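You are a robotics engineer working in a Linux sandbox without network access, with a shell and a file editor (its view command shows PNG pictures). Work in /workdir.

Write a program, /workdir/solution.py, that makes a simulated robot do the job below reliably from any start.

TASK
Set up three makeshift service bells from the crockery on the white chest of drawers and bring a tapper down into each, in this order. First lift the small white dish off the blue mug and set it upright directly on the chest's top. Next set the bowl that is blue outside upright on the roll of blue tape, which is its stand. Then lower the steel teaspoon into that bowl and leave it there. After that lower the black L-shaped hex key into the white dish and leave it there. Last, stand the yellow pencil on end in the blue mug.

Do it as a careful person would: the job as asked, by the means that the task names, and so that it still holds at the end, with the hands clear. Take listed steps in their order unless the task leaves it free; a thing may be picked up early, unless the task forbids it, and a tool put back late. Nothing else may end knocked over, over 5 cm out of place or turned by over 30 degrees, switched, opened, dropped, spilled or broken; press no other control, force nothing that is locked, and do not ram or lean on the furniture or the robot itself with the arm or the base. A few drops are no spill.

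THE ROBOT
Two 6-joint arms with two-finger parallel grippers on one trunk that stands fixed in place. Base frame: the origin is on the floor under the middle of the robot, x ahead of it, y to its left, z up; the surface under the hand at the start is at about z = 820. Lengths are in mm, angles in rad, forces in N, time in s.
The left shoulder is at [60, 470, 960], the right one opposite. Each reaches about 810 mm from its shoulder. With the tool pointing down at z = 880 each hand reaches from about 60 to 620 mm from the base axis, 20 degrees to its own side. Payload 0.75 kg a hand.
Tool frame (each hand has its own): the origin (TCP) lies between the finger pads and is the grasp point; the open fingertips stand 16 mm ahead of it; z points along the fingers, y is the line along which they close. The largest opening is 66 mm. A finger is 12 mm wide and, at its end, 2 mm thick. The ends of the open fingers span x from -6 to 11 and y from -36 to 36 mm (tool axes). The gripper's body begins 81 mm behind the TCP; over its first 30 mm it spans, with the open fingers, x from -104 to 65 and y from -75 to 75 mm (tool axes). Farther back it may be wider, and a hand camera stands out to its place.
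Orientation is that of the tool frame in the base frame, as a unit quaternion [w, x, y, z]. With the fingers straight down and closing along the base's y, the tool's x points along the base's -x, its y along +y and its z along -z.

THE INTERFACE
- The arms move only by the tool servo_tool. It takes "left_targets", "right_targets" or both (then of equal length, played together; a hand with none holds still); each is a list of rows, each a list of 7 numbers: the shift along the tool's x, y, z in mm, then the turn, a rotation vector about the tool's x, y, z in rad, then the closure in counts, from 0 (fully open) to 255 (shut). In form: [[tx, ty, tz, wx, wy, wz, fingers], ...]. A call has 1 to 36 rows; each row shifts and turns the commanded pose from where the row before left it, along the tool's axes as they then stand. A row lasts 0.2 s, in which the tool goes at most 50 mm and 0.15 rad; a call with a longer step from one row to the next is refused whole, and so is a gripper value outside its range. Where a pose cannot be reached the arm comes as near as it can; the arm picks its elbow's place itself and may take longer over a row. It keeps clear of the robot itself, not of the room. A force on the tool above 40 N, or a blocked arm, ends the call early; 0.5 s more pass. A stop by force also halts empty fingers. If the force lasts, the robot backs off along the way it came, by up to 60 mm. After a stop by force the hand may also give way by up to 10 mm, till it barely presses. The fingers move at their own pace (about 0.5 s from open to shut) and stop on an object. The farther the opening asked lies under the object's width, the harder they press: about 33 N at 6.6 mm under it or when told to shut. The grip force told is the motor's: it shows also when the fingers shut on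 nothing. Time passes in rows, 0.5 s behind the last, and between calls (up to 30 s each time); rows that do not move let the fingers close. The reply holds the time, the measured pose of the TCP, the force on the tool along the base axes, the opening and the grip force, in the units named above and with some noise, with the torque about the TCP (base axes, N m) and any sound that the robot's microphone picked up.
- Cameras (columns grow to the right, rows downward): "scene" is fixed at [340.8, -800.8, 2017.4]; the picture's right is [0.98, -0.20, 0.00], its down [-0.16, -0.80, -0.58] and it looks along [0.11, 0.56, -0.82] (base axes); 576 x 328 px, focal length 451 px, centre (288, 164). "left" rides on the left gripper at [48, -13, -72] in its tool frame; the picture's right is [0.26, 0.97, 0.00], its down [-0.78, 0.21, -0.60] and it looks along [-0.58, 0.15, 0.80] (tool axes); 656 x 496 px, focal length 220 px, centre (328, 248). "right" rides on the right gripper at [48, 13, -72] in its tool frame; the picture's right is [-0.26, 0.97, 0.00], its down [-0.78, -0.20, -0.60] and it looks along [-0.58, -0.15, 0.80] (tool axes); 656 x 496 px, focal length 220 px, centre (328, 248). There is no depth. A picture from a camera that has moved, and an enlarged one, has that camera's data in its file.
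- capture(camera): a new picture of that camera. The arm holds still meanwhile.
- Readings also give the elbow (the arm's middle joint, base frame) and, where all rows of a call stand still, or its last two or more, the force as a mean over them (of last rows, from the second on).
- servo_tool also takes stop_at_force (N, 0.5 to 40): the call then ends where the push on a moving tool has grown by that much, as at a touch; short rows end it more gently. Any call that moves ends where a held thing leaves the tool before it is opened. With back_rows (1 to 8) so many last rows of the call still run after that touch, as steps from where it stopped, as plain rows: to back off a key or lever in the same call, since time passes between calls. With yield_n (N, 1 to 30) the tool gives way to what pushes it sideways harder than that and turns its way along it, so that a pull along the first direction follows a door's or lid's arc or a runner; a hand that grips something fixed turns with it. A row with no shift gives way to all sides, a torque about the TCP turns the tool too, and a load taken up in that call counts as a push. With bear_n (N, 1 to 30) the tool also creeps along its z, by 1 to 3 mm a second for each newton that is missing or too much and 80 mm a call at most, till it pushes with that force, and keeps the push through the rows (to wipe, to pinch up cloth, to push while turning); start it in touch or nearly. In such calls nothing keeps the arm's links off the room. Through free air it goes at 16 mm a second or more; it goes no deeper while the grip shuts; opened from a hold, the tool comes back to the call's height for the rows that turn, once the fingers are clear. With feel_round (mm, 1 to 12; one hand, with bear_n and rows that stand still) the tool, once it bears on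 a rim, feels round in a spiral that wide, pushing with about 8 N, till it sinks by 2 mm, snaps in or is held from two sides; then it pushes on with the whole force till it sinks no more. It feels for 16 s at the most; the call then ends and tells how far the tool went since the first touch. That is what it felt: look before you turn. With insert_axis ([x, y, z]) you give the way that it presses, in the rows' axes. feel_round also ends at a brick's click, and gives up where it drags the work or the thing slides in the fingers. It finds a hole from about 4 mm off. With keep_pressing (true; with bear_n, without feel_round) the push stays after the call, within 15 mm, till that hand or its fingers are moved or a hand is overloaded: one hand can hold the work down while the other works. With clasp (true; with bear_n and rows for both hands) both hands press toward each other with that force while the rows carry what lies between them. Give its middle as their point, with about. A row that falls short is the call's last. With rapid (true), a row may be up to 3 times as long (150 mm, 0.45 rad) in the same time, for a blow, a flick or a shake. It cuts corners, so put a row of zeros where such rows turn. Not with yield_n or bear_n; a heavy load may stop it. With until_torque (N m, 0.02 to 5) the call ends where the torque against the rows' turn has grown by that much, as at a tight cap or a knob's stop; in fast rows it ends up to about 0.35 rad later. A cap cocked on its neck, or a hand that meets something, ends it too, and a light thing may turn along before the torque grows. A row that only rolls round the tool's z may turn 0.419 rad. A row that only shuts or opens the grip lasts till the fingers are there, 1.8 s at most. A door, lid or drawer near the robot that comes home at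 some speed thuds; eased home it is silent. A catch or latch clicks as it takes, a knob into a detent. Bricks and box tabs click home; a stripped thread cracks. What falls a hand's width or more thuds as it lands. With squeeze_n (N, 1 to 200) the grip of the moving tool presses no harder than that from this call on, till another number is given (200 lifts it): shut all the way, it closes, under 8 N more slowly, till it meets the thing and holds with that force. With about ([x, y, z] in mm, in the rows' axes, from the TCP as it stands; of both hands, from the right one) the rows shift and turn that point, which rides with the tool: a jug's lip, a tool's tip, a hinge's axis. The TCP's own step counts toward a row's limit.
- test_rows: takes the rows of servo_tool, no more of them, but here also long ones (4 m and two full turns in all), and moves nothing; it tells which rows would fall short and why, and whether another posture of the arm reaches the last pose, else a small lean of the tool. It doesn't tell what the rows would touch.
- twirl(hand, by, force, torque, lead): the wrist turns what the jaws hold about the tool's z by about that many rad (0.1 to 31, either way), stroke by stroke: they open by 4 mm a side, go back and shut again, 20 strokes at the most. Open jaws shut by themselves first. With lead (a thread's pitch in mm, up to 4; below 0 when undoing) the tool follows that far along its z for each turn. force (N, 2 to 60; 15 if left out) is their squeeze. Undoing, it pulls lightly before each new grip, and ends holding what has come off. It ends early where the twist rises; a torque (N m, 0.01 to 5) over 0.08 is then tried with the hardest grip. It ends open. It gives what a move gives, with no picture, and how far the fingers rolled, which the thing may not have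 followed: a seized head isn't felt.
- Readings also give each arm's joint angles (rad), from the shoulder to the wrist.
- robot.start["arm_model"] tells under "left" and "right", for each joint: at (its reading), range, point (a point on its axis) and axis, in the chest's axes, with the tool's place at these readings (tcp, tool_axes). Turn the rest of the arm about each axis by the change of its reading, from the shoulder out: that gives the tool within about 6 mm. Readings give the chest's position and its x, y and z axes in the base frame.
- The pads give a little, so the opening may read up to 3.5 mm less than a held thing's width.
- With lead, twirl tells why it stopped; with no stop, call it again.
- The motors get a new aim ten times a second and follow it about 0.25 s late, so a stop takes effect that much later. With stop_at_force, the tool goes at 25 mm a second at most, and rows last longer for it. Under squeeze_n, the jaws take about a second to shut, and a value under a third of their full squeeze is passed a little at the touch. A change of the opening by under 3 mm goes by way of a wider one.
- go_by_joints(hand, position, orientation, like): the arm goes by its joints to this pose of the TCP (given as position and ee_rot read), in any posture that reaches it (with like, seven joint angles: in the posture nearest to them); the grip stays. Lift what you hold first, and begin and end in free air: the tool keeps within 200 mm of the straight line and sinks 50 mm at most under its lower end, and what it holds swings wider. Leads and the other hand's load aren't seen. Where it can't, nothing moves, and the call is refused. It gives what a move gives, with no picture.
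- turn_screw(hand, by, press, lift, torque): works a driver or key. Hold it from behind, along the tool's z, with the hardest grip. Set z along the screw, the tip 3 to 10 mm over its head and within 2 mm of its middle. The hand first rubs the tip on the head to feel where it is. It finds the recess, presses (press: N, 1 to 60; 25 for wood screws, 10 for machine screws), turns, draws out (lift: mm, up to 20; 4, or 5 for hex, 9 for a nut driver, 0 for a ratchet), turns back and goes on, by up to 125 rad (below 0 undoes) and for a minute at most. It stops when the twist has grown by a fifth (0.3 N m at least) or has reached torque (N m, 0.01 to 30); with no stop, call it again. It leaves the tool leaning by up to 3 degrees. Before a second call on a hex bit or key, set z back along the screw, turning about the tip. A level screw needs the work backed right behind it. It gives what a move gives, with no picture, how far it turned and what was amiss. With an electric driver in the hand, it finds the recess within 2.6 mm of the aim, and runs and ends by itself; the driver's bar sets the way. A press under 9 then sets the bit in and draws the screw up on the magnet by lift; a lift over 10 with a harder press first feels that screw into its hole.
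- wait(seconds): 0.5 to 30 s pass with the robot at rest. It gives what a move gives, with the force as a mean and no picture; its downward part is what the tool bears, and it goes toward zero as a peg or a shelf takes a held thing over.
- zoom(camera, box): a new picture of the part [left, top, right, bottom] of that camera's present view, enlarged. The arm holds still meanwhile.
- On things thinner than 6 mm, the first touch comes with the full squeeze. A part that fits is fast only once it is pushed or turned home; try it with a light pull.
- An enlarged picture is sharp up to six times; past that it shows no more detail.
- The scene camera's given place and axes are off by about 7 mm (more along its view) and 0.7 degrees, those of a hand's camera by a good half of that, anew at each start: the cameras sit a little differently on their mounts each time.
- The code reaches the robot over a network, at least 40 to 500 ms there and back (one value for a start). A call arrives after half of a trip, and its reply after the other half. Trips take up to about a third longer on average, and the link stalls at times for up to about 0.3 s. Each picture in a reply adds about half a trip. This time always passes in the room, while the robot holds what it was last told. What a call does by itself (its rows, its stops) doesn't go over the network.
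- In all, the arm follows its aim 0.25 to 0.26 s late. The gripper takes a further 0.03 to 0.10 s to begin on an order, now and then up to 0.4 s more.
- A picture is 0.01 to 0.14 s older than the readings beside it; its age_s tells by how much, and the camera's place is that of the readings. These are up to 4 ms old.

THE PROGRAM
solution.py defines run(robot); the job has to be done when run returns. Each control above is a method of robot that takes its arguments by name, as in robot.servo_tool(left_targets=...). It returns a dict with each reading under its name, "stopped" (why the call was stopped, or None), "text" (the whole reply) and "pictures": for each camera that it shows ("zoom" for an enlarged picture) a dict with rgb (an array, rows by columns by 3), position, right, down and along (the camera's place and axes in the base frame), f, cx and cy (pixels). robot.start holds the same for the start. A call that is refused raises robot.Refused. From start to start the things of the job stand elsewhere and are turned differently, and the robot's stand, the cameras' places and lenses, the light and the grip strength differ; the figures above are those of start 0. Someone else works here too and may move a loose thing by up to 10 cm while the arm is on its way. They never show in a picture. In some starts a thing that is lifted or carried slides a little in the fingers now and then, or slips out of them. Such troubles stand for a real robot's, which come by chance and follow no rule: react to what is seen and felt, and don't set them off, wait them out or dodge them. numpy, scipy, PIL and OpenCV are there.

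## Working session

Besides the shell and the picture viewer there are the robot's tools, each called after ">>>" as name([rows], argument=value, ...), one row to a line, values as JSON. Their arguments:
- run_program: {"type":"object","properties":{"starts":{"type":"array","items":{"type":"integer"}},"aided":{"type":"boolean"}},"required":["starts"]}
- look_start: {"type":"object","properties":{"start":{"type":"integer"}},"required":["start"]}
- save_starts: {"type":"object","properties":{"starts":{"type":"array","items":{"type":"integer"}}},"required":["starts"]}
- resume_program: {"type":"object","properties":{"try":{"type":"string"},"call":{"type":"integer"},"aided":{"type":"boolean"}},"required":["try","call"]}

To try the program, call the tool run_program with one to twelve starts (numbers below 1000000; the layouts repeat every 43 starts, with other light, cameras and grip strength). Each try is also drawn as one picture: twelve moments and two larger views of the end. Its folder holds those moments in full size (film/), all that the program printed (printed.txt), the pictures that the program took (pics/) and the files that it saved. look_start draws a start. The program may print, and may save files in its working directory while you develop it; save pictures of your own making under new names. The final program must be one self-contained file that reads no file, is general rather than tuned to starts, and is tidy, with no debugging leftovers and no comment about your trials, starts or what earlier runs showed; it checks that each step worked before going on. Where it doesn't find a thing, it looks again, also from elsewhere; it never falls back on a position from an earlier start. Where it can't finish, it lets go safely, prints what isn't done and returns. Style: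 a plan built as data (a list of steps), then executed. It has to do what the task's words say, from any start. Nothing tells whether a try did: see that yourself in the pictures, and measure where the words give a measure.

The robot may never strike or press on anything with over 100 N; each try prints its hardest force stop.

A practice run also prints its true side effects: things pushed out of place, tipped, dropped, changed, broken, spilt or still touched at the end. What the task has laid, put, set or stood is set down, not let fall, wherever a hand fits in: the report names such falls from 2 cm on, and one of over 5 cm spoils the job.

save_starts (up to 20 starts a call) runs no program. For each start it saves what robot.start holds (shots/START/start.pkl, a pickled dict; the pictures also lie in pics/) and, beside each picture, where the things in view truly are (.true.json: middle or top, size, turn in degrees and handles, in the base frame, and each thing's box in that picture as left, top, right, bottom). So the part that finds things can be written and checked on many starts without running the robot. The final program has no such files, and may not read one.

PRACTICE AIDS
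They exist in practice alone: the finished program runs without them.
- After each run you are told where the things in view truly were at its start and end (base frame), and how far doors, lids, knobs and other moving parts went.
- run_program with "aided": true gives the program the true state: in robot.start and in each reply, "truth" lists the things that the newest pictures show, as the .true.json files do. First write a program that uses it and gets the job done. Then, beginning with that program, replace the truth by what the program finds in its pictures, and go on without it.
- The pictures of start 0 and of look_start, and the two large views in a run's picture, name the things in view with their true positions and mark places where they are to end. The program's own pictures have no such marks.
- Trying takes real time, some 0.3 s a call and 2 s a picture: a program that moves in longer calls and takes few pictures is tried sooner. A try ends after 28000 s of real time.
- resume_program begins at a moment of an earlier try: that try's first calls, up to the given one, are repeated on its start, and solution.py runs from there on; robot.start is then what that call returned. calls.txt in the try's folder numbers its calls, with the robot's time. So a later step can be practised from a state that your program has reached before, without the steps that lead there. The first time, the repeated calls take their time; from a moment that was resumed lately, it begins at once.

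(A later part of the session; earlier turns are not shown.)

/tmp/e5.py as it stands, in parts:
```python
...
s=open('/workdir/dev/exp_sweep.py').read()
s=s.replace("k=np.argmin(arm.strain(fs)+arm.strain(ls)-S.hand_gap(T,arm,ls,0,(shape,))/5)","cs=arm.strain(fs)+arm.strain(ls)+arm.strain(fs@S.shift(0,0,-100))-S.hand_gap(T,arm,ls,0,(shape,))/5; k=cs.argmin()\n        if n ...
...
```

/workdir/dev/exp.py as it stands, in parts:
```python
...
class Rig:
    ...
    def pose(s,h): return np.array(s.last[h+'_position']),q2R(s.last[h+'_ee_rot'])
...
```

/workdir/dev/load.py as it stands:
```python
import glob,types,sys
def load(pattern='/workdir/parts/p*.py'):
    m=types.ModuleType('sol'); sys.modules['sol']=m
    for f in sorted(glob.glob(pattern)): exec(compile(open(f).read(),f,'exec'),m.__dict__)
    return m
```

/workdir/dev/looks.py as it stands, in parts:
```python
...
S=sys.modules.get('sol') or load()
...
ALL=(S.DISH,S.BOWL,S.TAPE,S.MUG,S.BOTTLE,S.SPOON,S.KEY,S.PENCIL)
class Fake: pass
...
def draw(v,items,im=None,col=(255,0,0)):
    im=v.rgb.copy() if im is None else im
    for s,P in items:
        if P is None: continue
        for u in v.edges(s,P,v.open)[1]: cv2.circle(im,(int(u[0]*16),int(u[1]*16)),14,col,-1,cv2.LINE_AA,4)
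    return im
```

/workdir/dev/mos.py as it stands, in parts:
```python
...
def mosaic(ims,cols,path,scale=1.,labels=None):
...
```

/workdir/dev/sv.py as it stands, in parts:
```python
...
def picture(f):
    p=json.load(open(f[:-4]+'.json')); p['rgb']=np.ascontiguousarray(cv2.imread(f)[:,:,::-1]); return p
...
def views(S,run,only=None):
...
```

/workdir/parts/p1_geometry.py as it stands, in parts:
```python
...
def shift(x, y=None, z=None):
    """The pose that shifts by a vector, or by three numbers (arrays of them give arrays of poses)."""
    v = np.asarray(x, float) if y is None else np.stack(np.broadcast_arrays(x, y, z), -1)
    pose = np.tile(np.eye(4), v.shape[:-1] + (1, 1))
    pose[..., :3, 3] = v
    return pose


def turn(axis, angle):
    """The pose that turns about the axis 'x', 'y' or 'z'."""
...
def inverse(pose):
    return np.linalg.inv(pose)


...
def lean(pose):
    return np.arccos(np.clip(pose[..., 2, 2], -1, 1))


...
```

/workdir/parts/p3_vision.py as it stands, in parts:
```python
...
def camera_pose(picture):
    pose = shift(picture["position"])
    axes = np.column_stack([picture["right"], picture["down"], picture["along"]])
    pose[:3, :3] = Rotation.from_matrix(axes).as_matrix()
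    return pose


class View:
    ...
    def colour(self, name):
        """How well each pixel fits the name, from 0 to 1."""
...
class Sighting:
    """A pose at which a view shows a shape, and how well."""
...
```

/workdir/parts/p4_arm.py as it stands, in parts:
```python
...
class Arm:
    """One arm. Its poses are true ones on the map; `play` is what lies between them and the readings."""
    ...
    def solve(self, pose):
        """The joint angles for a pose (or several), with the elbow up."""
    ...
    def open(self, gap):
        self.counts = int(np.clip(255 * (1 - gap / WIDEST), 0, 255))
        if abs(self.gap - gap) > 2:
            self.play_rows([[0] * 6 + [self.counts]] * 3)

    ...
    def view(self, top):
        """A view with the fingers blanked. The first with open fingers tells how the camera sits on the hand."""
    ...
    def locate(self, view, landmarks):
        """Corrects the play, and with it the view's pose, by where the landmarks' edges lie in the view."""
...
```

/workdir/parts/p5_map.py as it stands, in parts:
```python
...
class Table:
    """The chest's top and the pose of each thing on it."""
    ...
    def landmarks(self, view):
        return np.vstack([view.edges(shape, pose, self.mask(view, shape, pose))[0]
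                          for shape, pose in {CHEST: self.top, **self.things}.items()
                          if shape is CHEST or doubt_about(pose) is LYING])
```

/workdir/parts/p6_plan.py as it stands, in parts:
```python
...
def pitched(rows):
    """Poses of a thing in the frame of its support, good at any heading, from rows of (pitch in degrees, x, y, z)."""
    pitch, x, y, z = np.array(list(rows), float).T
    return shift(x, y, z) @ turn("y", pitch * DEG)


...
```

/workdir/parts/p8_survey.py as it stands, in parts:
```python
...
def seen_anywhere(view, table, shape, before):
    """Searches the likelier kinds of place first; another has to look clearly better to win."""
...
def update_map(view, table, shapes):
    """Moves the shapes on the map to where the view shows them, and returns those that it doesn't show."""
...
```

>>> run_program(starts=[174,175,176,177,178,179,180,181,182,183,184,185], aided=false)

```text
start 174: the program ran to its end; ended at 522 s after 333 calls; force stops 0; side effects: none; picture: runs/042_start174/film.png
truly, at the start (base frame, mm): small dish middle [470.0, -180.0, 926.0], turned 90.0 degrees; white chest top top [511.0, 200.0, 820.0], turned -90.0 degrees; cereal bowl middle [640.0, -123.0, 854.0], turned -162.0 degrees; masking tape middle [549.0, 95.0, 832.0], turned 39.0 degrees; teaspoon middle [354.0, 32.0, 827.0], turned -174.0 degrees; hex key middle [353.0, 119.0, 822.0], turned 9.0 degrees; pencil middle [352.0, -33.0, 824.0], turned 12.0 degrees; mug middle [470.0, -162.0, 867.0], turned 90.0 degrees; lid middle [470.0, 410.0, 1030.0], turned -110.0 degrees
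truly, at the end (base frame, mm): small dish middle [362.0, -117.0, 831.0], turned 108.0 degrees; cereal bowl middle [550.0, 94.0, 870.0], turned 146.0 degrees; masking tape middle [550.0, 94.0, 832.0], turned 37.0 degrees; teaspoon middle [575.0, 88.0, 883.0], turned 166.0 degrees; hex key middle [373.0, -133.0, 839.0], turned 119.0 degrees; pencil middle [464.0, -162.0, 898.0], turned -58.0 degrees; mug middle [471.0, -162.0, 867.0], turned 91.0 degrees; lid middle [470.0, 410.0, 1030.0], turned -110.0 degrees
truly, parts that move: top white chest drawer slides from 0 (shut) to 343 (open) mm: 0 at the start, 0 to 0 on the way, 0 at the end; second white chest drawer slides from 0 (shut) to 343 (open) mm: 0 at the start, 0 to 0 on the way, 0 at the end
The three bells are set up, each with its tapper.

start 175: the program ran to its end; ended at 489 s after 293 calls; force stops 0; side effects: none; picture: runs/042_start175/film.png
truly, at the start (base frame, mm): small dish middle [556.0, -140.0, 926.0], turned 90.0 degrees; white chest top top [511.0, 100.0, 820.0], turned -90.0 degrees; cereal bowl middle [585.0, 27.0, 854.0], turned 177.0 degrees; masking tape middle [645.0, 302.0, 832.0], turned 32.0 degrees; teaspoon middle [479.0, 191.0, 827.0], turned 26.0 degrees; hex key middle [319.0, 190.0, 822.0], turned -138.0 degrees; pencil middle [452.0, 12.0, 824.0], turned -66.0 degrees; mug middle [556.0, -122.0, 867.0], turned 90.0 degrees
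truly, at the end (base frame, mm): small dish middle [368.0, -59.0, 831.0], turned 88.0 degrees; white chest top top [511.0, 100.0, 820.0], turned -90.0 degrees; cereal bowl middle [646.0, 302.0, 870.0], turned -137.0 degrees; masking tape middle [646.0, 302.0, 832.0], turned 32.0 degrees; teaspoon middle [668.0, 289.0, 882.0], turned 150.0 degrees; hex key middle [382.0, -61.0, 838.0], turned 165.0 degrees; pencil middle [566.0, -157.0, 899.0], turned -71.0 degrees; mug middle [556.0, -122.0, 867.0], turned 90.0 degrees
truly, parts that move: top white chest drawer slides from 0 (shut) to 343 (open) mm: 0 at the start, 0 to 0 on the way, 0 at the end; second white chest drawer slides from 0 (shut) to 343 (open) mm: 0 at the start, 0 to 0 on the way, 0 at the end
The three bells are set up, each with its tapper.

start 176: the program ran to its end; ended at 536 s after 258 calls; force stops 0; side effects: none; picture: runs/042_start176/film.png
truly, at the start (base frame, mm): small dish middle [470.0, -228.0, 926.0], turned 90.0 degrees; white chest top top [511.0, 100.0, 820.0], turned -90.0 degrees; cereal bowl middle [625.0, -103.0, 854.0], turned -81.0 degrees; masking tape middle [471.0, 175.0, 832.0], turned -15.0 degrees; teaspoon middle [468.0, -37.0, 827.0], turned 82.0 degrees; hex key middle [319.0, 114.0, 822.0], turned -131.0 degrees; pencil middle [345.0, -155.0, 824.0], turned -43.0 degrees; mug middle [470.0, -210.0, 867.0], turned 90.0 degrees; lid middle [470.0, 362.0, 1030.0], turned -110.0 degrees; water bottle middle [470.0, 362.0, 926.0], turned -110.0 degrees
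truly, at the end (base frame, mm): small dish middle [358.0, -280.0, 831.0], turned 92.0 degrees; white chest top top [511.0, 100.0, 820.0], turned -90.0 degrees; cereal bowl middle [471.0, 177.0, 870.0], turned -72.0 degrees; masking tape middle [471.0, 177.0, 832.0], turned -14.0 degrees; teaspoon middle [465.0, 152.0, 883.0], turned 72.0 degrees; hex key middle [319.0, 114.0, 822.0], turned -131.0 degrees; pencil middle [345.0, -155.0, 824.0], turned -43.0 degrees; mug middle [470.0, -210.0, 867.0], turned 90.0 degrees; lid middle [470.0, 362.0, 1030.0], turned -110.0 degrees; water bottle middle [470.0, 362.0, 926.0], turned -110.0 degrees
truly, parts that move: top white chest drawer slides from 0 (shut) to 343 (open) mm: 0 at the start, 0 to 0 on the way, 0 at the end; second white chest drawer slides from 0 (shut) to 343 (open) mm: 0 at the start, 0 to 0 on the way, 0 at the end
Setback: the spoon has slipped from the fingers.
Not done: lower the teaspoon into the bowl.
Not done: lower the hex key into the dish.
Not done: stand the pencil on end in the mug.

start 177: the program ran to its end; ended at 605 s after 342 calls; force stops 0; side effects: none; picture: runs/042_start177/film.png
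truly, at the start (base frame, mm): small dish middle [470.0, -211.0, 926.0], turned 90.0 degrees; white chest top top [511.0, 200.0, 820.0], turned -90.0 degrees; cereal bowl middle [641.0, -129.0, 854.0], turned -155.0 degrees; masking tape middle [562.0, 96.0, 832.0], turned 48.0 degrees; teaspoon middle [398.0, -44.0, 827.0], turned -96.0 degrees; hex key middle [340.0, 93.0, 822.0], turned -68.0 degrees; pencil middle [328.0, -176.0, 824.0], turned 85.0 degrees; mug middle [470.0, -193.0, 867.0], turned 90.0 degrees; lid middle [470.0, 379.0, 1030.0], turned -110.0 degrees; water bottle middle [470.0, 379.0, 926.0], turned -110.0 degrees
truly, at the end (base frame, mm): small dish middle [421.0, 163.0, 831.0], turned -108.0 degrees; white chest top top [511.0, 200.0, 820.0], turned -90.0 degrees; cereal bowl middle [561.0, 97.0, 871.0], turned 174.0 degrees; masking tape middle [561.0, 97.0, 832.0], turned 48.0 degrees; teaspoon middle [587.0, 92.0, 883.0], turned 164.0 degrees; hex key middle [419.0, 175.0, 839.0], turned -76.0 degrees; pencil middle [483.0, -225.0, 898.0], turned 130.0 degrees; mug middle [472.0, -193.0, 867.0], turned 86.0 degrees; lid middle [470.0, 379.0, 1030.0], turned -110.0 degrees; water bottle middle [470.0, 379.0, 926.0], turned -110.0 degrees
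truly, parts that move: top white chest drawer slides from 0 (shut) to 343 (open) mm: 0 at the start, 0 to 0 on the way, 0 at the end; second white chest drawer slides from 0 (shut) to 343 (open) mm: 0 at the start, 0 to 0 on the way, 0 at the end
Setback: the dish has slipped from the fingers.
The three bells are set up, each with its tapper.

start 178: the program ran to its end; ended at 394 s after 277 calls; force stops 0; side effects: none; picture: runs/042_start178/film.png
truly, at the start (base frame, mm): small dish middle [470.0, -252.0, 926.0], turned 90.0 degrees; white chest top top [511.0, 100.0, 820.0], turned -90.0 degrees; cereal bowl middle [641.0, -123.0, 854.0], turned -15.0 degrees; masking tape middle [492.0, 92.0, 832.0], turned -80.0 degrees; teaspoon middle [345.0, -31.0, 827.0], turned 169.0 degrees; hex key middle [328.0, 186.0, 822.0], turned -57.0 degrees; pencil middle [344.0, -219.0, 824.0], turned -42.0 degrees; mug middle [470.0, -234.0, 867.0], turned 90.0 degrees; lid middle [470.0, 338.0, 1030.0], turned -110.0 degrees; water bottle middle [470.0, 338.0, 926.0], turned -110.0 degrees
truly, at the end (base frame, mm): small dish middle [366.0, -12.0, 831.0], turned 38.0 degrees; cereal bowl middle [492.0, 92.0, 870.0], turned -18.0 degrees; masking tape middle [492.0, 92.0, 832.0], turned -80.0 degrees; teaspoon middle [518.0, 84.0, 883.0], turned 163.0 degrees; hex key middle [383.0, -8.0, 838.0], turned -164.0 degrees; pencil middle [463.0, -235.0, 897.0], turned -63.0 degrees; mug middle [470.0, -234.0, 867.0], turned 90.0 degrees; lid middle [470.0, 338.0, 1030.0], turned -110.0 degrees; water bottle middle [470.0, 338.0, 926.0], turned -110.0 degrees
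truly, parts that move: top white chest drawer slides from 0 (shut) to 343 (open) mm: 0 at the start, 0 to 0 on the way, 0 at the end; second white chest drawer slides from 0 (shut) to 343 (open) mm: 0 at the start, 0 to 0 on the way, 0 at the end
Setback: the pencil is not where it was.
The three bells are set up, each with its tapper.

start 179: the program ran to its end; ended at 371 s after 239 calls; force stops 0; side effects: none; picture: runs/042_start179/film.png
truly, at the start (base frame, mm): small dish middle [590.0, -40.0, 926.0], turned 90.0 degrees; white chest top top [511.0, 200.0, 820.0], turned -90.0 degrees; cereal bowl middle [650.0, 110.0, 854.0], turned 90.0 degrees; masking tape middle [631.0, 390.0, 832.0], turned -126.0 degrees; teaspoon middle [361.0, 185.0, 827.0], turned -163.0 degrees; hex key middle [360.0, 297.0, 822.0], turned -67.0 degrees; pencil middle [504.0, -32.0, 824.0], turned 87.0 degrees; mug middle [590.0, -22.0, 867.0], turned 90.0 degrees
truly, at the end (base frame, mm): small dish middle [370.0, 14.0, 831.0], turned 80.0 degrees; white chest top top [511.0, 200.0, 820.0], turned -90.0 degrees; cereal bowl middle [631.0, 390.0, 870.0], turned 106.0 degrees; masking tape middle [631.0, 391.0, 832.0], turned -126.0 degrees; teaspoon middle [658.0, 396.0, 883.0], turned -165.0 degrees; hex key middle [383.0, 21.0, 838.0], turned -151.0 degrees; pencil middle [602.0, -51.0, 898.0], turned -37.0 degrees; mug middle [586.0, -21.0, 867.0], turned 95.0 degrees
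truly, parts that move: top white chest drawer slides from 0 (shut) to 343 (open) mm: 0 at the start, 0 to 0 on the way, 0 at the end; second white chest drawer slides from 0 (shut) to 343 (open) mm: 0 at the start, 0 to 0 on the way, 0 at the end
Setback: the bowl is not where it was.
The three bells are set up, each with its tapper.

start 180: the program ran to its end; ended at 622 s after 348 calls; force stops 0; side effects: none; picture: runs/042_start180/film.png
truly, at the start (base frame, mm): small dish middle [520.0, -317.0, 926.0], turned 90.0 degrees; white chest top top [561.0, 100.0, 820.0], turned -90.0 degrees; cereal bowl middle [655.0, -173.0, 854.0], turned 173.0 degrees; masking tape middle [541.0, 102.0, 832.0], turned -29.0 degrees; teaspoon middle [397.0, -83.0, 827.0], turned 12.0 degrees; hex key middle [425.0, -21.0, 822.0], turned 4.0 degrees; pencil middle [401.0, -272.0, 824.0], turned -61.0 degrees; mug middle [520.0, -299.0, 867.0], turned 90.0 degrees; lid middle [520.0, 273.0, 1030.0], turned -110.0 degrees; water bottle middle [520.0, 273.0, 926.0], turned -110.0 degrees
truly, at the end (base frame, mm): small dish middle [446.0, -170.0, 831.0], turned 110.0 degrees; cereal bowl middle [540.0, 103.0, 870.0], turned -172.0 degrees; masking tape middle [540.0, 102.0, 832.0], turned -29.0 degrees; teaspoon middle [551.0, 79.0, 883.0], turned 123.0 degrees; hex key middle [433.0, -170.0, 838.0], turned -1.0 degrees; pencil middle [515.0, -300.0, 898.0], turned -78.0 degrees; mug middle [520.0, -299.0, 867.0], turned 90.0 degrees; lid middle [520.0, 273.0, 1030.0], turned -110.0 degrees
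truly, parts that move: top white chest drawer slides from 0 (shut) to 343 (open) mm: 0 at the start, 0 to 0 on the way, 0 at the end; second white chest drawer slides from 0 (shut) to 343 (open) mm: 0 at the start, 0 to 0 on the way, 0 at the end
Setback: the bowl is not where it was.
Setback: the spoon has slipped from the fingers.
The three bells are set up, each with its tapper.

start 181: the program ran to its end; ended at 539 s after 303 calls; force stops 0; side effects: none; picture: runs/042_start181/film.png
truly, at the start (base frame, mm): small dish middle [470.0, -154.0, 926.0], turned 90.0 degrees; white chest top top [511.0, 150.0, 820.0], turned -90.0 degrees; cereal bowl middle [631.0, -59.0, 854.0], turned 147.0 degrees; masking tape middle [582.0, 196.0, 832.0], turned 96.0 degrees; teaspoon middle [301.0, 140.0, 827.0], turned 89.0 degrees; hex key middle [454.0, 144.0, 822.0], turned -73.0 degrees; pencil middle [384.0, -132.0, 824.0], turned 81.0 degrees; mug middle [470.0, -136.0, 867.0], turned 90.0 degrees; lid middle [470.0, 436.0, 1030.0], turned -110.0 degrees
truly, at the end (base frame, mm): small dish middle [371.0, 28.0, 831.0], turned 108.0 degrees; white chest top top [511.0, 150.0, 820.0], turned -90.0 degrees; cereal bowl middle [584.0, 195.0, 871.0], turned 133.0 degrees; masking tape middle [584.0, 196.0, 832.0], turned 96.0 degrees; teaspoon middle [597.0, 173.0, 884.0], turned 119.0 degrees; hex key middle [359.0, 40.0, 838.0], turned -44.0 degrees; pencil middle [486.0, -163.0, 898.0], turned 154.0 degrees; mug middle [470.0, -136.0, 867.0], turned 90.0 degrees
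truly, parts that move: top white chest drawer slides from 0 (shut) to 343 (open) mm: 0 at the start, 0 to 0 on the way, 0 at the end; second white chest drawer slides from 0 (shut) to 343 (open) mm: 0 at the start, 0 to 0 on the way, 0 at the end
Setback: the hex key has slipped from the fingers.
The three bells are set up, each with its tapper.

start 182: the program ran to its end; ended at 388 s after 225 calls; force stops 0; side effects: none; picture: runs/042_start182/film.png
truly, at the start (base frame, mm): small dish middle [564.0, -40.0, 926.0], turned 90.0 degrees; white chest top top [511.0, 200.0, 820.0], turned -90.0 degrees; cereal bowl middle [624.0, 110.0, 854.0], turned 90.0 degrees; masking tape middle [670.0, 377.0, 832.0], turned -178.0 degrees; teaspoon middle [366.0, 266.0, 827.0], turned -82.0 degrees; hex key middle [563.0, 280.0, 822.0], turned 75.0 degrees; pencil middle [396.0, 100.0, 824.0], turned -25.0 degrees; mug middle [564.0, -22.0, 867.0], turned 90.0 degrees
truly, at the end (base frame, mm): small dish middle [367.0, 9.0, 831.0], turned 87.0 degrees; white chest top top [511.0, 200.0, 820.0], turned -90.0 degrees; cereal bowl middle [670.0, 377.0, 870.0], turned 121.0 degrees; masking tape middle [670.0, 377.0, 832.0], turned -178.0 degrees; teaspoon middle [693.0, 384.0, 886.0], turned -164.0 degrees; hex key middle [360.0, -5.0, 838.0], turned 74.0 degrees; pencil middle [571.0, -57.0, 898.0], turned 106.0 degrees; mug middle [564.0, -22.0, 867.0], turned 90.0 degrees
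truly, parts that move: top white chest drawer slides from 0 (shut) to 343 (open) mm: 0 at the start, 0 to 0 on the way, 0 at the end; second white chest drawer slides from 0 (shut) to 343 (open) mm: 0 at the start, 0 to 0 on the way, 0 at the end
The three bells are set up, each with its tapper.

start 183: the program ran to its end; ended at 361 s after 233 calls; force stops 0; side effects: none; picture: runs/042_start183/film.png
truly, at the start (base frame, mm): small dish middle [544.0, -90.0, 926.0], turned 90.0 degrees; white chest top top [511.0, 150.0, 820.0], turned -90.0 degrees; cereal bowl middle [604.0, 60.0, 854.0], turned 90.0 degrees; masking tape middle [627.0, 236.0, 832.0], turned 19.0 degrees; teaspoon middle [355.0, 137.0, 827.0], turned -81.0 degrees; hex key middle [461.0, 249.0, 822.0], turned 152.0 degrees; pencil middle [444.0, 38.0, 824.0], turned -91.0 degrees; mug middle [544.0, -72.0, 867.0], turned 90.0 degrees; lid middle [544.0, 500.0, 1030.0], turned -110.0 degrees; water bottle middle [544.0, 500.0, 926.0], turned -110.0 degrees
truly, at the end (base frame, mm): small dish middle [359.0, -17.0, 831.0], turned 93.0 degrees; white chest top top [511.0, 150.0, 820.0], turned -90.0 degrees; cereal bowl middle [627.0, 234.0, 870.0], turned 90.0 degrees; masking tape middle [627.0, 234.0, 832.0], turned 20.0 degrees; teaspoon middle [653.0, 231.0, 883.0], turned -178.0 degrees; hex key middle [370.0, -25.0, 838.0], turned 150.0 degrees; pencil middle [544.0, -108.0, 897.0], turned 92.0 degrees; mug middle [544.0, -72.0, 867.0], turned 90.0 degrees
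truly, parts that move: top white chest drawer slides from 0 (shut) to 343 (open) mm: 0 at the start, 0 to 0 on the way, 0 at the end; second white chest drawer slides from 0 (shut) to 343 (open) mm: 0 at the start, 0 to 0 on the way, 0 at the end
The three bells are set up, each with its tapper.

start 184: the program ran to its end; ended at 431 s after 305 calls; force stops 0; side effects: none; picture: runs/042_start184/film.png
truly, at the start (base frame, mm): small dish middle [470.0, -207.0, 926.0], turned 90.0 degrees; white chest top top [511.0, 200.0, 820.0], turned -90.0 degrees; cereal bowl middle [645.0, -74.0, 854.0], turned 172.0 degrees; masking tape middle [524.0, 223.0, 832.0], turned -108.0 degrees; teaspoon middle [312.0, 117.0, 827.0], turned -105.0 degrees; hex key middle [389.0, 219.0, 822.0], turned 76.0 degrees; pencil middle [352.0, -177.0, 824.0], turned -113.0 degrees; mug middle [470.0, -189.0, 867.0], turned 90.0 degrees; lid middle [470.0, 383.0, 1030.0], turned -110.0 degrees; water bottle middle [470.0, 383.0, 926.0], turned -110.0 degrees
truly, at the end (base frame, mm): small dish middle [365.0, -8.0, 831.0], turned 123.0 degrees; white chest top top [511.0, 200.0, 820.0], turned -90.0 degrees; cereal bowl middle [524.0, 221.0, 870.0], turned -157.0 degrees; masking tape middle [524.0, 222.0, 832.0], turned -108.0 degrees; teaspoon middle [543.0, 240.0, 883.0], turned -136.0 degrees; hex key middle [350.0, -4.0, 838.0], turned -16.0 degrees; pencil middle [472.0, -188.0, 897.0], turned -92.0 degrees; mug middle [470.0, -189.0, 867.0], turned 91.0 degrees; lid middle [470.0, 383.0, 1030.0], turned -110.0 degrees
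truly, parts that move: top white chest drawer slides from 0 (shut) to 343 (open) mm: 0 at the start, 0 to 0 on the way, 0 at the end; second white chest drawer slides from 0 (shut) to 343 (open) mm: 0 at the start, 0 to 0 on the way, 0 at the end
Setback: the spoon doesn't show where it was.
The three bells are set up, each with its tapper.

start 185: the program ran to its end; ended at 480 s after 282 calls; force stops 0; side effects: none; picture: runs/042_start185/film.png
truly, at the start (base frame, mm): small dish middle [520.0, -295.0, 926.0], turned 90.0 degrees; white chest top top [561.0, 100.0, 820.0], turned -90.0 degrees; cereal bowl middle [580.0, -145.0, 854.0], turned 90.0 degrees; masking tape middle [622.0, 45.0, 832.0], turned 116.0 degrees; teaspoon middle [360.0, -111.0, 827.0], turned 98.0 degrees; hex key middle [454.0, 99.0, 822.0], turned 6.0 degrees; pencil middle [413.0, -165.0, 824.0], turned -93.0 degrees; mug middle [520.0, -277.0, 867.0], turned 90.0 degrees; lid middle [520.0, 295.0, 1030.0], turned -110.0 degrees; water bottle middle [520.0, 295.0, 926.0], turned -110.0 degrees
truly, at the end (base frame, mm): small dish middle [417.0, 158.0, 831.0], turned -170.0 degrees; white chest top top [561.0, 100.0, 820.0], turned -90.0 degrees; cereal bowl middle [623.0, 46.0, 871.0], turned 103.0 degrees; masking tape middle [623.0, 46.0, 832.0], turned 116.0 degrees; teaspoon middle [641.0, 27.0, 883.0], turned 136.0 degrees; hex key middle [404.0, 157.0, 838.0], turned 0.0 degrees; pencil middle [521.0, -278.0, 898.0], turned -89.0 degrees; mug middle [519.0, -279.0, 867.0], turned 85.0 degrees
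truly, parts that move: top white chest drawer slides from 0 (shut) to 343 (open) mm: 0 at the start, 0 to 0 on the way, 0 at the end; second white chest drawer slides from 0 (shut) to 343 (open) mm: 0 at the start, 0 to 0 on the way, 0 at the end
The three bells are set up, each with its tapper.
```

View /workdir/runs/042_start176/film.png

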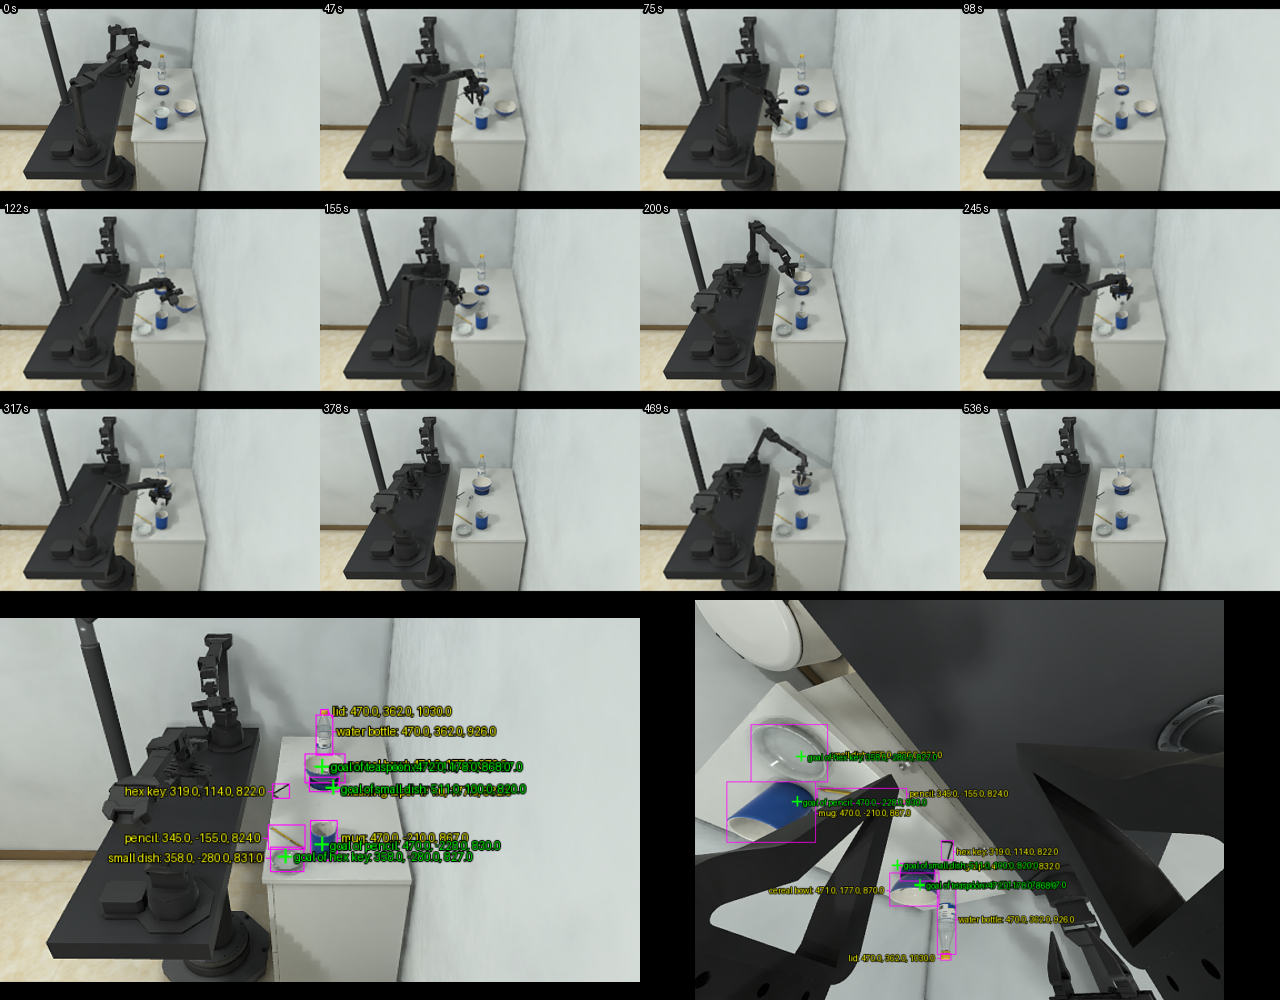

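```bash
cd /workdir; ls runs/042_start176/pics | tr '\n' ' '; echo; awk 'NR>110' runs/042_start176/calls.txt | cut -c1-110 | grep -v zoom | head -150; cat dev/sv.py; cat dev/looks.py; cat dev/stub.py
```

```text
000_left.json 000_left.png 000_right.json 000_right.png 000_scene.json 000_scene.png 006_scene.json 006_scene.png 007_zoom.json 007_zoom.png 008_zoom.json 008_zoom.png 011_right.json 011_right.png 013_right.json 013_right.png 017_right.json 017_right.png 026_right.json 026_right.png 031_right.json 031_right.png 032_right.json 032_right.png 050_scene.json 050_scene.png 051_zoom.json 051_zoom.png 052_zoom.json 052_zoom.png 059_right.json 059_right.png 062_right.json 062_right.png 070_right.json 070_right.png 082_right.json 082_right.png 085_right.json 085_right.png 097_scene.json 097_scene.png 098_zoom.json 098_zoom.png 099_zoom.json 099_zoom.png 102_left.json 102_left.png 104_left.json 104_left.png 106_left.json 106_left.png 114_left.json 114_left.png 117_left.json 117_left.png 118_scene.json 118_scene.png 119_zoom.json 119_zoom.png 120_zoom.json 120_zoom.png 123_left.json 123_left.png 124_left.json 124_left.png 141_scene.json 141_scene.png 142_zoom.json 142_zoom.png 143_zoom.json 143_zoom.png 149_right.json 149_right.png 152_right.json 152_right.png 172_scene.json 172_scene.png 173_zoom.json 173_zoom.png 174_zoom.json 174_zoom.png 177_right.json 177_right.png 180_right.json 180_right.png 193_right.json 193_right.png 197_right.json 197_right.png 199_right.json 199_right.png 213_scene.json 213_scene.png 214_zoom.json 214_zoom.png 215_zoom.json 215_zoom.png 220_left.json 220_left.png 225_left.json 225_left.png 242_left.json 242_left.png 250_left.json 250_left.png 251_scene.json 251_scene.png 252_zoom.json 252_zoom.png 253_zoom.json 253_zoom.png 255_left.json 255_left.png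 256_left.json 256_left.png 274_scene.json 274_scene.png 275_zoom.json 275_zoom.png 276_zoom.json 276_zoom.png 279_left.json 279_left.png 281_scene.json 281_scene.png 282_zoom.json 282_zoom.png 283_zoom.json 283_zoom.png 286_right.json 286_right.png 288_scene.json 288_scene.png 289_zoom.json 289_zoom.png 290_zoom.json 290_zoom.png 292_right.json 292_right.png 
111 221.3 s servo_tool
112 222.8 s servo_tool
113 224.4 s servo_tool
114 226.0 s servo_tool
115 227.8 s servo_tool
116 231.3 s servo_tool
117 231.7 s capture
120 236.8 s servo_tool
121 241.5 s servo_tool
122 243.1 s servo_tool
123 244.6 s servo_tool
124 245.0 s capture
125 255.6 s servo_tool
126 257.0 s servo_tool
127 257.4 s capture
128 269.8 s servo_tool
129 271.5 s servo_tool
130 273.0 s servo_tool
131 274.6 s servo_tool
132 276.0 s servo_tool
133 277.6 s servo_tool
134 279.1 s servo_tool
135 280.5 s servo_tool
136 282.1 s servo_tool
137 283.5 s servo_tool
138 286.0 s servo_tool
139 287.9 s servo_tool
140 289.6 s servo_tool
141 291.3 s servo_tool
142 292.8 s servo_tool
143 294.4 s servo_tool
144 298.8 s servo_tool
145 299.2 s capture
148 304.1 s servo_tool
149 308.9 s servo_tool
150 309.4 s capture
151 317.1 s servo_tool
152 317.5 s capture
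153 330.5 s servo_tool
154 332.6 s servo_tool
155 334.0 s servo_tool
156 335.6 s servo_tool
157 337.1 s servo_tool
158 338.6 s servo_tool
159 340.1 s servo_tool
160 341.5 s servo_tool
161 343.0 s servo_tool
162 345.5 s servo_tool
163 347.4 s servo_tool
164 347.9 s capture
165 350.7 s servo_tool
166 352.3 s servo_tool
167 352.7 s capture
168 354.5 s servo_tool
169 355.0 s capture
170 356.9 s servo_tool
171 358.4 s servo_tool
172 359.9 s servo_tool
173 361.4 s servo_tool
174 362.8 s servo_tool
175 364.4 s servo_tool
176 365.9 s servo_tool
177 367.4 s servo_tool
178 369.0 s servo_tool
179 371.5 s servo_tool
180 373.3 s servo_tool
181 377.6 s servo_tool
182 378.0 s capture
185 381.9 s servo_tool
186 385.5 s servo_tool
187 387.1 s servo_tool
188 389.3 s servo_tool
189 389.7 s capture
190 396.8 s servo_tool
191 398.3 s servo_tool
192 399.8 s servo_tool
193 400.2 s capture
194 409.0 s servo_tool
195 410.4 s servo_tool
196 412.3 s servo_tool
197 413.8 s servo_tool
198 415.2 s servo_tool
199 416.7 s servo_tool
200 418.2 s servo_tool
201 419.7 s servo_tool
202 421.2 s servo_tool
203 422.7 s servo_tool
204 424.2 s servo_tool
205 425.7 s servo_tool
206 427.2 s servo_tool
207 429.8 s servo_tool
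208 431.7 s servo_tool
209 432.0 s capture
210 434.6 s servo_tool
211 436.3 s servo_tool
212 438.0 s servo_tool
213 439.6 s servo_tool
214 441.3 s servo_tool
215 443.6 s servo_tool
216 443.9 s capture
217 444.7 s capture
220 448.4 s servo_tool
221 448.7 s capture
222 449.4 s capture
223 451.6 s servo_tool
224 453.5 s servo_tool
225 454.9 s servo_tool
226 456.5 s servo_tool
227 458.0 s servo_tool
228 459.4 s servo_tool
229 461.0 s servo_tool
230 462.5 s servo_tool
231 464.2 s servo_tool
232 465.8 s servo_tool
233 467.3 s servo_tool
234 468.8 s servo_tool
235 470.4 s servo_tool
236 472.1 s servo_tool
237 473.8 s servo_tool
238 478.3 s servo_tool
239 478.6 s capture
242 486.8 s servo_tool
243 490.1 s servo_tool
244 490.5 s capture
245 496.8 s servo_tool
246 497.4 s capture
249 508.0 s servo_tool
250 512.2 s servo_tool
251 512.6 s capture
252 517.5 s servo_tool
253 518.1 s capture
256 531.1 s servo_tool
257 531.4 s capture
258 536.0 s servo_tool
"""Scene views of any run, from its pictures alone."""
import glob,json,os,cv2,numpy as np
def picture(f):
    p=json.load(open(f[:-4]+'.json')); p['rgb']=np.ascontiguousarray(cv2.imread(f)[:,:,::-1]); return p
def groups(run):
    d=glob.glob(f'/workdir/runs/{run}')[0]; out=[]
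    for f in sorted(glob.glob(d+'/pics/*.png'))[3:]:
        if f.endswith('scene.png'): out.append([f])
        elif f.endswith('zoom.png'): out[-1].append(f)
    return out
def views(S,run,only=None):
    cam=S.SceneCamera(None)
    for k,g in enumerate(groups(run)):
        n=int(os.path.basename(g[0]).split('_')[0])
        if k and only is not None and n not in only: continue
        wide=picture(g[0])
        if k==0: cam.find_top(wide)
        v=S.View(S.joined(wide,[picture(f) for f in g[1:]]),cam.pose,cam.top)
        if k==0: cam.level(v)
        yield n,v,cam
def surveys(run):
    d='/workdir/runs/'+run; ns=[int(os.path.basename(g[0]).split('_')[0]) for g in groups(run)]
    return [n for k,n in enumerate(ns) if k==0 or not any(os.path.exists(d+'/pics/%03d_%s.png'%(n-1,h)) for h in('left','right'))]
def draw(v,items,centre,half=100,k=3):
    c=v.project(np.asarray(centre,float)[None])[0].astype(int); pad=300
    im=np.pad(v.rgb,((pad,pad),(pad,pad),(0,0)))[c[1]-half+pad:c[1]+half+pad,c[0]-half+pad:c[0]+half+pad]
    im=cv2.resize(im,None,fx=k,fy=k,interpolation=cv2.INTER_CUBIC)
    for (shape,P),col in zip(items,[(255,0,0),(0,200,0),(255,0,255),(0,200,200)]):
        if P is not None:
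            for p in v.edges(shape,P,v.open)[1]: cv2.circle(im,tuple(((p-c+half+.5)*k).astype(int)),1,col,-1)
    return im
import sys,numpy as np,cv2
from load import load
S=sys.modules.get('sol') or load()
from rp import *; from harness import tpose,N; from mos import mosaic
S.note=lambda *a:None
np.set_printoptions(precision=1,suppress=True,linewidth=200)
ALL=(S.DISH,S.BOWL,S.TAPE,S.MUG,S.BOTTLE,S.SPOON,S.KEY,S.PENCIL)
class Fake: pass
def true_table(T): return S.Table(S.shift(T['white chest top']['top']),{s:tpose(S,T,s) for s in ALL if N[s.name] in T and T[N[s.name]]['tilt']<6})
def looks(run):
    d,C=calls(run); f=Fake(); f.start=full(d,C[0]); arms={h:S.Arm(f,h) for h in('left','right')}; T={}
    for c in C:
        n,name,kw,r=c
        for t in r.get('truth',[]): T[t['name']]=t
        if 'left_position' in r:
            for a in arms.values(): a.take_reading(r)
        if name=='capture' and kw['camera']!='scene':
            a=arms[kw['camera']]; f.capture=lambda camera:full(d,c); t=true_table(T); v=a.view(t.top)
            a.locate(v,S.Table(t.top,{s:P for s,P in t.things.items() if P[2,3]<=825 or s is S.DISH}).landmarks(v))
            yield n,a,v,t,dict(T)
def ortho(v,P,xs,ys,z,k=4):
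    X,Y=np.meshgrid(np.arange(*xs,1/k),np.arange(*ys,1/k)); pts=np.stack([X,Y,np.broadcast_to(z,X.shape)],-1) if not isinstance(z,str) else np.stack([X,0*X,-Y],-1)
    uv=v.project(S.place(P,pts.reshape(-1,3))).reshape(*X.shape,2).astype(np.float32)
    im=cv2.remap(v.rgb,uv,None,cv2.INTER_CUBIC)
    for x in range(int(np.ceil(xs[0]/10))*10,xs[1],10): im[:(8 if x%50 else 20),int((x-xs[0])*k)]=(255,0,0)
    for y in range(int(np.ceil(ys[0]/10))*10,ys[1],10): im[int((y-ys[0])*k),:(8 if y%50 else 20)]=(255,0,0)
    return im
def draw(v,items,im=None,col=(255,0,0)):
    im=v.rgb.copy() if im is None else im
    for s,P in items:
        if P is None: continue
        for u in v.edges(s,P,v.open)[1]: cv2.circle(im,(int(u[0]*16),int(u[1]*16)),14,col,-1,cv2.LINE_AA,4)
    return im
import os, sys
os.environ['OMP_NUM_THREADS']='1'; os.environ['OPENBLAS_NUM_THREADS']='1'
sys.path.insert(0,'/workdir/dev')
import harness
def run(robot): harness.main(robot)
```

```bash
cd /workdir; cat > dev/t176.py <<'E'
import sys; sys.path.insert(0,'/workdir/dev')
from looks import *; import sv,pickle
def show(tag,x): print(tag,'%.2f(%.2f/%.2f/%.2f) merit %.2f'%(x.quality,x.support,x.share,x.colour,x.merit),x.pose is not None and (x.pose[:3,3],round(np.degrees(np.arctan2(x.pose[1,0],x.pose[0,0]))),round(np.degrees(S.lean(x.pose)))))
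ims=[]; t=None; keep={}
for n,v,cam in sv.views(S,'042_start176',[141,213,274,281,288]):
    t=t or S.Table(cam.top)
    if n>=274:
        S.update_map(v,t,S.ROUND_THINGS); t.things.pop(S.SPOON,None)
        log=[]; old=S.fit
        def fit(*a,**k):
            x=old(*a,**k)
            if a[1] is S.SPOON: log.append(x)
            return x
        S.fit=fit
        x=S.seen_anywhere(v,t,S.SPOON,S.Sighting(S.shift(470,170,870))); S.fit=old
        for y in log: show('    ',y)
        show(n,x); ims.append(sv.draw(v,[(S.SPOON,x.pose)],(470,170,870),90,3))
    else:
        for sh in(S.ROUND_THINGS,S.SLIM_THINGS): print(n,[s.name for s in S.update_map(v,t,sh)])
    keep[n]=(t.top,{s.name:P for s,P in t.things.items()})
print({s.name:P[:3,3] for s,P in t.things.items()})
pickle.dump(keep,open('out/k176.pkl','wb'))
for f in('279_left','286_right','292_right'): ims.append(cv2.resize(sv.picture(f'runs/042_start176/pics/{f}.png')['rgb'],(540,408)))
mosaic(ims,3,'out/s176.png',1)
E
python dev/t176.py
```

```text
6 []
6 []
141 []
141 []
213 []
213 []
     0.18(0.61/0.86/0.21) merit 0.13 (array([473.2, 145.7, 883.9]), 99, 33)
     0.26(0.76/0.93/0.26) merit 0.14 (array([464.5, 143.8, 885.9]), 103, 33)
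     0.13(0.79/1.00/0.12) merit 0.08 (array([472.1, 158.7, 877.9]), 83, 35)
     0.14(0.71/0.78/0.15) merit 0.06 (array([482.9, 154.6, 878.5]), 116, 31)
     0.44(0.44/0.53/0.88) merit 0.09 (array([539.3, 234.9, 820. ]), -73, 0)
     0.43(0.45/0.62/0.71) merit 0.11 (array([517.1, 154.1, 820. ]), 40, 0)
     0.44(0.44/0.53/0.77) merit 0.11 (array([ 397.5, -350.5,  820. ]), 180, 0)
     0.45(0.45/0.48/0.89) merit 0.09 (array([534.8, 239.3, 820. ]), -69, 0)
274 0.26(0.76/0.93/0.26) merit 0.14 (array([464.5, 143.8, 885.9]), 103, 33)
     0.16(0.66/0.93/0.18) merit 0.11 (array([473.2, 146.2, 884.2]), 96, 34)
     0.27(0.78/0.93/0.26) merit 0.14 (array([464.7, 143.8, 885.9]), 102, 34)
     0.13(0.79/1.00/0.12) merit 0.08 (array([472.2, 158.7, 877.8]), 83, 35)
     0.03(0.46/1.00/0.06) merit 0.03 (array([457.4, 150.5, 884.9]), 87, 36)
     0.41(0.41/0.53/0.85) merit 0.10 (array([540.3, 233.8, 820. ]), -74, 0)
     0.28(0.42/0.57/0.50) merit 0.07 (array([508.9, 151.7, 820. ]), 37, 0)
     0.50(0.50/0.53/0.77) merit 0.11 (array([ 397.5, -350.6,  820. ]), 180, 0)
     0.38(0.40/0.55/0.70) merit 0.11 (array([ 409.7, -349.4,  820. ]), 179, 0)
281 0.27(0.78/0.93/0.26) merit 0.14 (array([464.7, 143.8, 885.9]), 102, 34)
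     0.35(0.72/1.00/0.36) merit 0.21 (array([473.5, 149. , 885.4]), 102, 37)
     0.25(0.67/0.93/0.28) merit 0.16 (array([465.6, 143.7, 885.9]), 102, 33)
     0.13(0.80/1.00/0.12) merit 0.08 (array([472.2, 158.6, 877.9]), 83, 35)
     0.11(0.66/0.76/0.12) merit 0.05 (array([483. , 154.5, 878.5]), 115, 32)
     0.42(0.42/0.57/0.76) merit 0.11 (array([541.7, 235.4, 820. ]), -76, 0)
     0.32(0.43/0.59/0.56) merit 0.08 (array([510.9, 149.9, 819.9]), 40, 0)
     0.28(0.33/0.67/0.62) merit 0.09 (array([ 397.3, -340.8,  820. ]), 171, 0)
     0.48(0.48/0.50/0.90) merit 0.09 (array([535.9, 239.3, 820. ]), -70, 0)
288 0.35(0.72/1.00/0.36) merit 0.21 (array([473.5, 149. , 885.4]), 102, 37)
{'mug': array([ 463.6, -220. ,  820.5]), 'bottle': array([464.9, 359.7, 820. ]), 'pencil': array([ 336.5, -146.3,  820. ]), 'hex key': array([300.9, 132.6, 820. ]), 'dish': array([ 350.8, -273.6,  820.1]), 'bowl': array([465.1, 185.7, 837.6]), 'tape': array([464.7, 183.1, 820.3])}
```

View /workdir/out/s176.png

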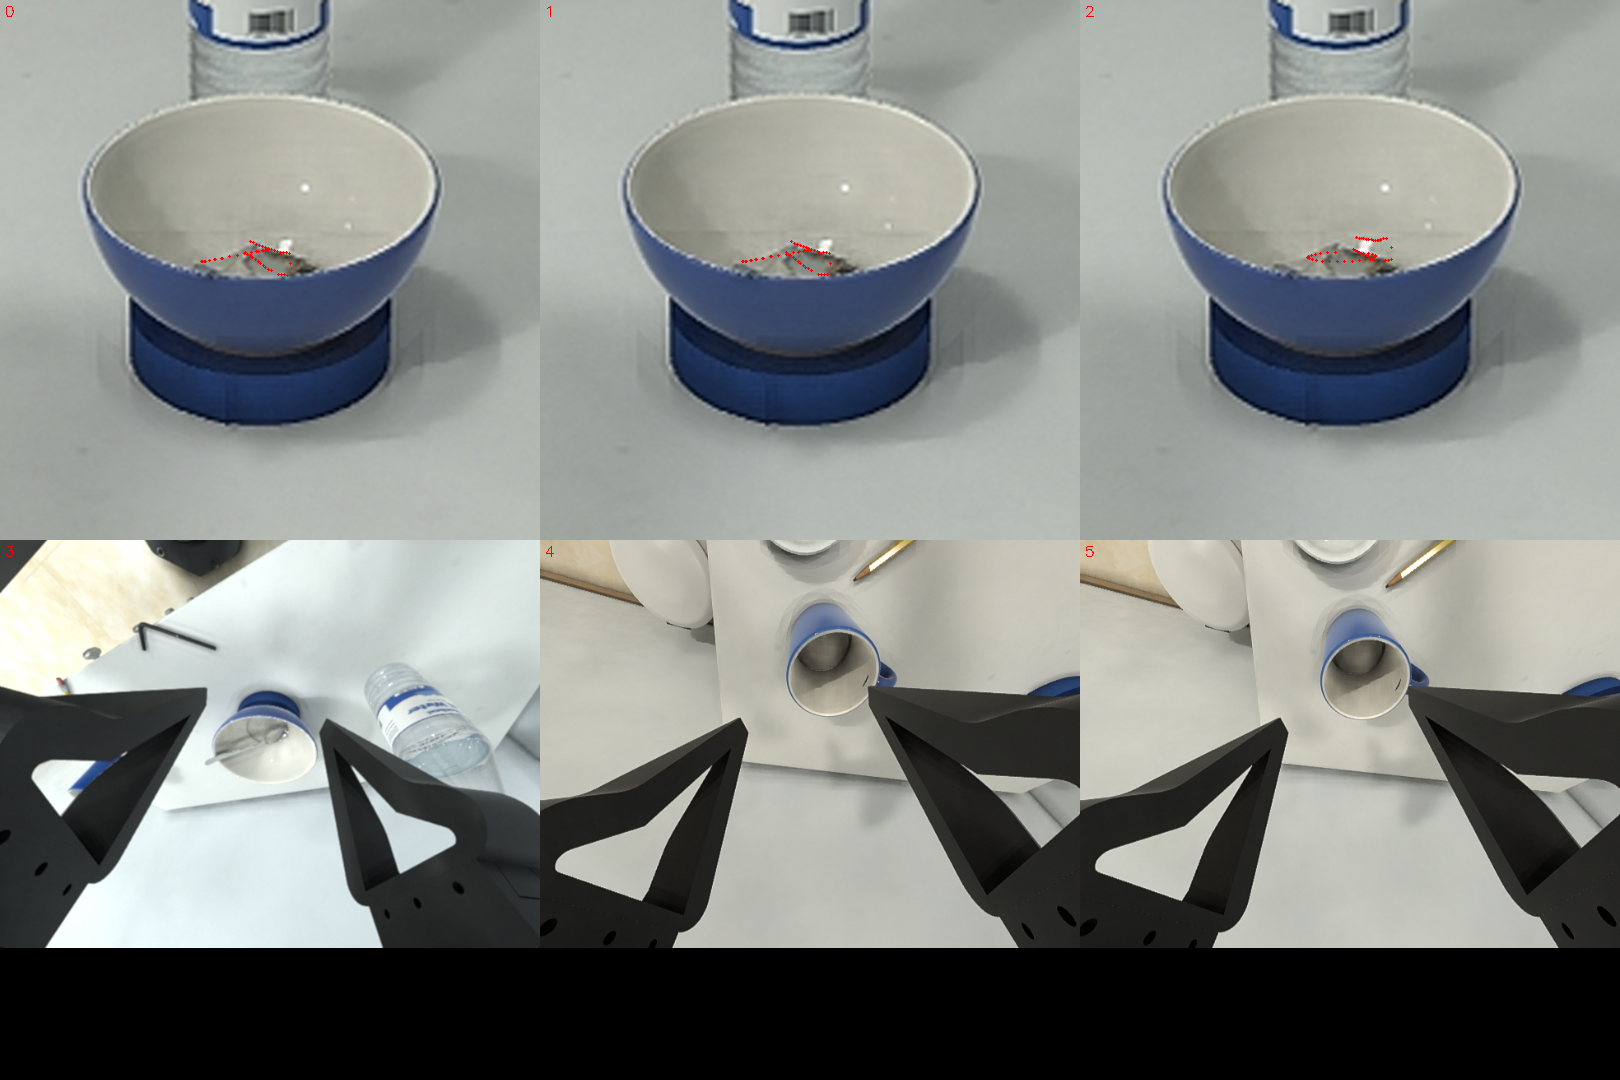

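```bash
cd /workdir; cat > dev/t176b.py <<'E'
import sys; sys.path.insert(0,'/workdir/dev')
from looks import *; import sv,pickle
keep=pickle.load(open('out/k176.pkl','rb')); by={s.name:s for s in ALL}
def show(tag,x): print(tag,'%.2f(%.2f/%.2f/%.2f) merit %.2f'%(x.quality,x.support,x.share,x.colour,x.merit),x.pose is not None and (x.pose[:3,3],round(np.degrees(np.arctan2(x.pose[1,0],x.pose[0,0]))),round(np.degrees(S.lean(x.pose)))))
d='runs/042_start176/pics/'
f=Fake(); f.start=pickle.load(open('shots/176/start.pkl','rb')); ims=[]
t=S.Table(keep[274][0],{by[k]:p for k,p in keep[274][1].items()})
t.things[S.SPOON]=S.shift(t.things[S.BOWL][:3,3])@S.turn('z',75*S.DEG)@S.pitched([(30,-24,0,42)])[0]
for n in('279_left','286_right','292_right'):
    h=n[4:]; a=S.Arm(f,h); given=a.mount.copy()
    p=sv.picture(d+n+'.png'); f.capture=lambda camera:{'pictures':{h:p}}
    a.angles=a.solve(S.camera_pose(p)@S.inverse(given)); a.gap=66
    v=a.view(t.top)
    for _ in range(2): a.locate(v,S.Table(t.top,{s:P for s,P in t.things.items() if s is not S.SPOON}).landmarks(v))
    log=[]; old=S.fit
    def fit(*a,**k):
        x=old(*a,**k)
        if a[1] is S.SPOON: log.append(x)
        return x
    S.fit=fit
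    print(n,'missing',S.update_map(v,t,[S.SPOON])); S.fit=old
    for y in log: show('    ',y)
    P=t.things[S.SPOON]; print(P[:3,3])
    im=draw(v,[(s,Q) for s,Q in t.things.items() if s is not S.SPOON],col=(0,200,0)); ims.append(draw(v,[(S.SPOON,P)],im))
    if n=='279_left':
        ims.append(sv.draw(v,[(S.SPOON,log[0].pose)],(470,170,870),70,4)); rgb=v.rgb; v.rgb=np.dstack([v.colour('steel')*255]*3).astype(np.uint8); ims.append(sv.draw(v,[(S.SPOON,log[0].pose)],(470,170,870),70,4)); v.rgb=rgb
mosaic(ims,3,'out/s176.png',.9)
E
ls shots | tr '\n' ' '
```

```text
0 1 10 11 12 13 14 15 151 16 17 18 19 2 20 21 22 23 24 25 26 27 28 29 3 30 31 4 43 44 45 46 47 48 49 5 50 51 52 53 54 55 56 57 58 59 6 60 61 62 7 8 9 
```

>>> save_starts(starts=[176])

```text
shots/176: start.pkl, pics/000_scene.true.json, pics/000_right.true.json, pics/000_left.true.json
```

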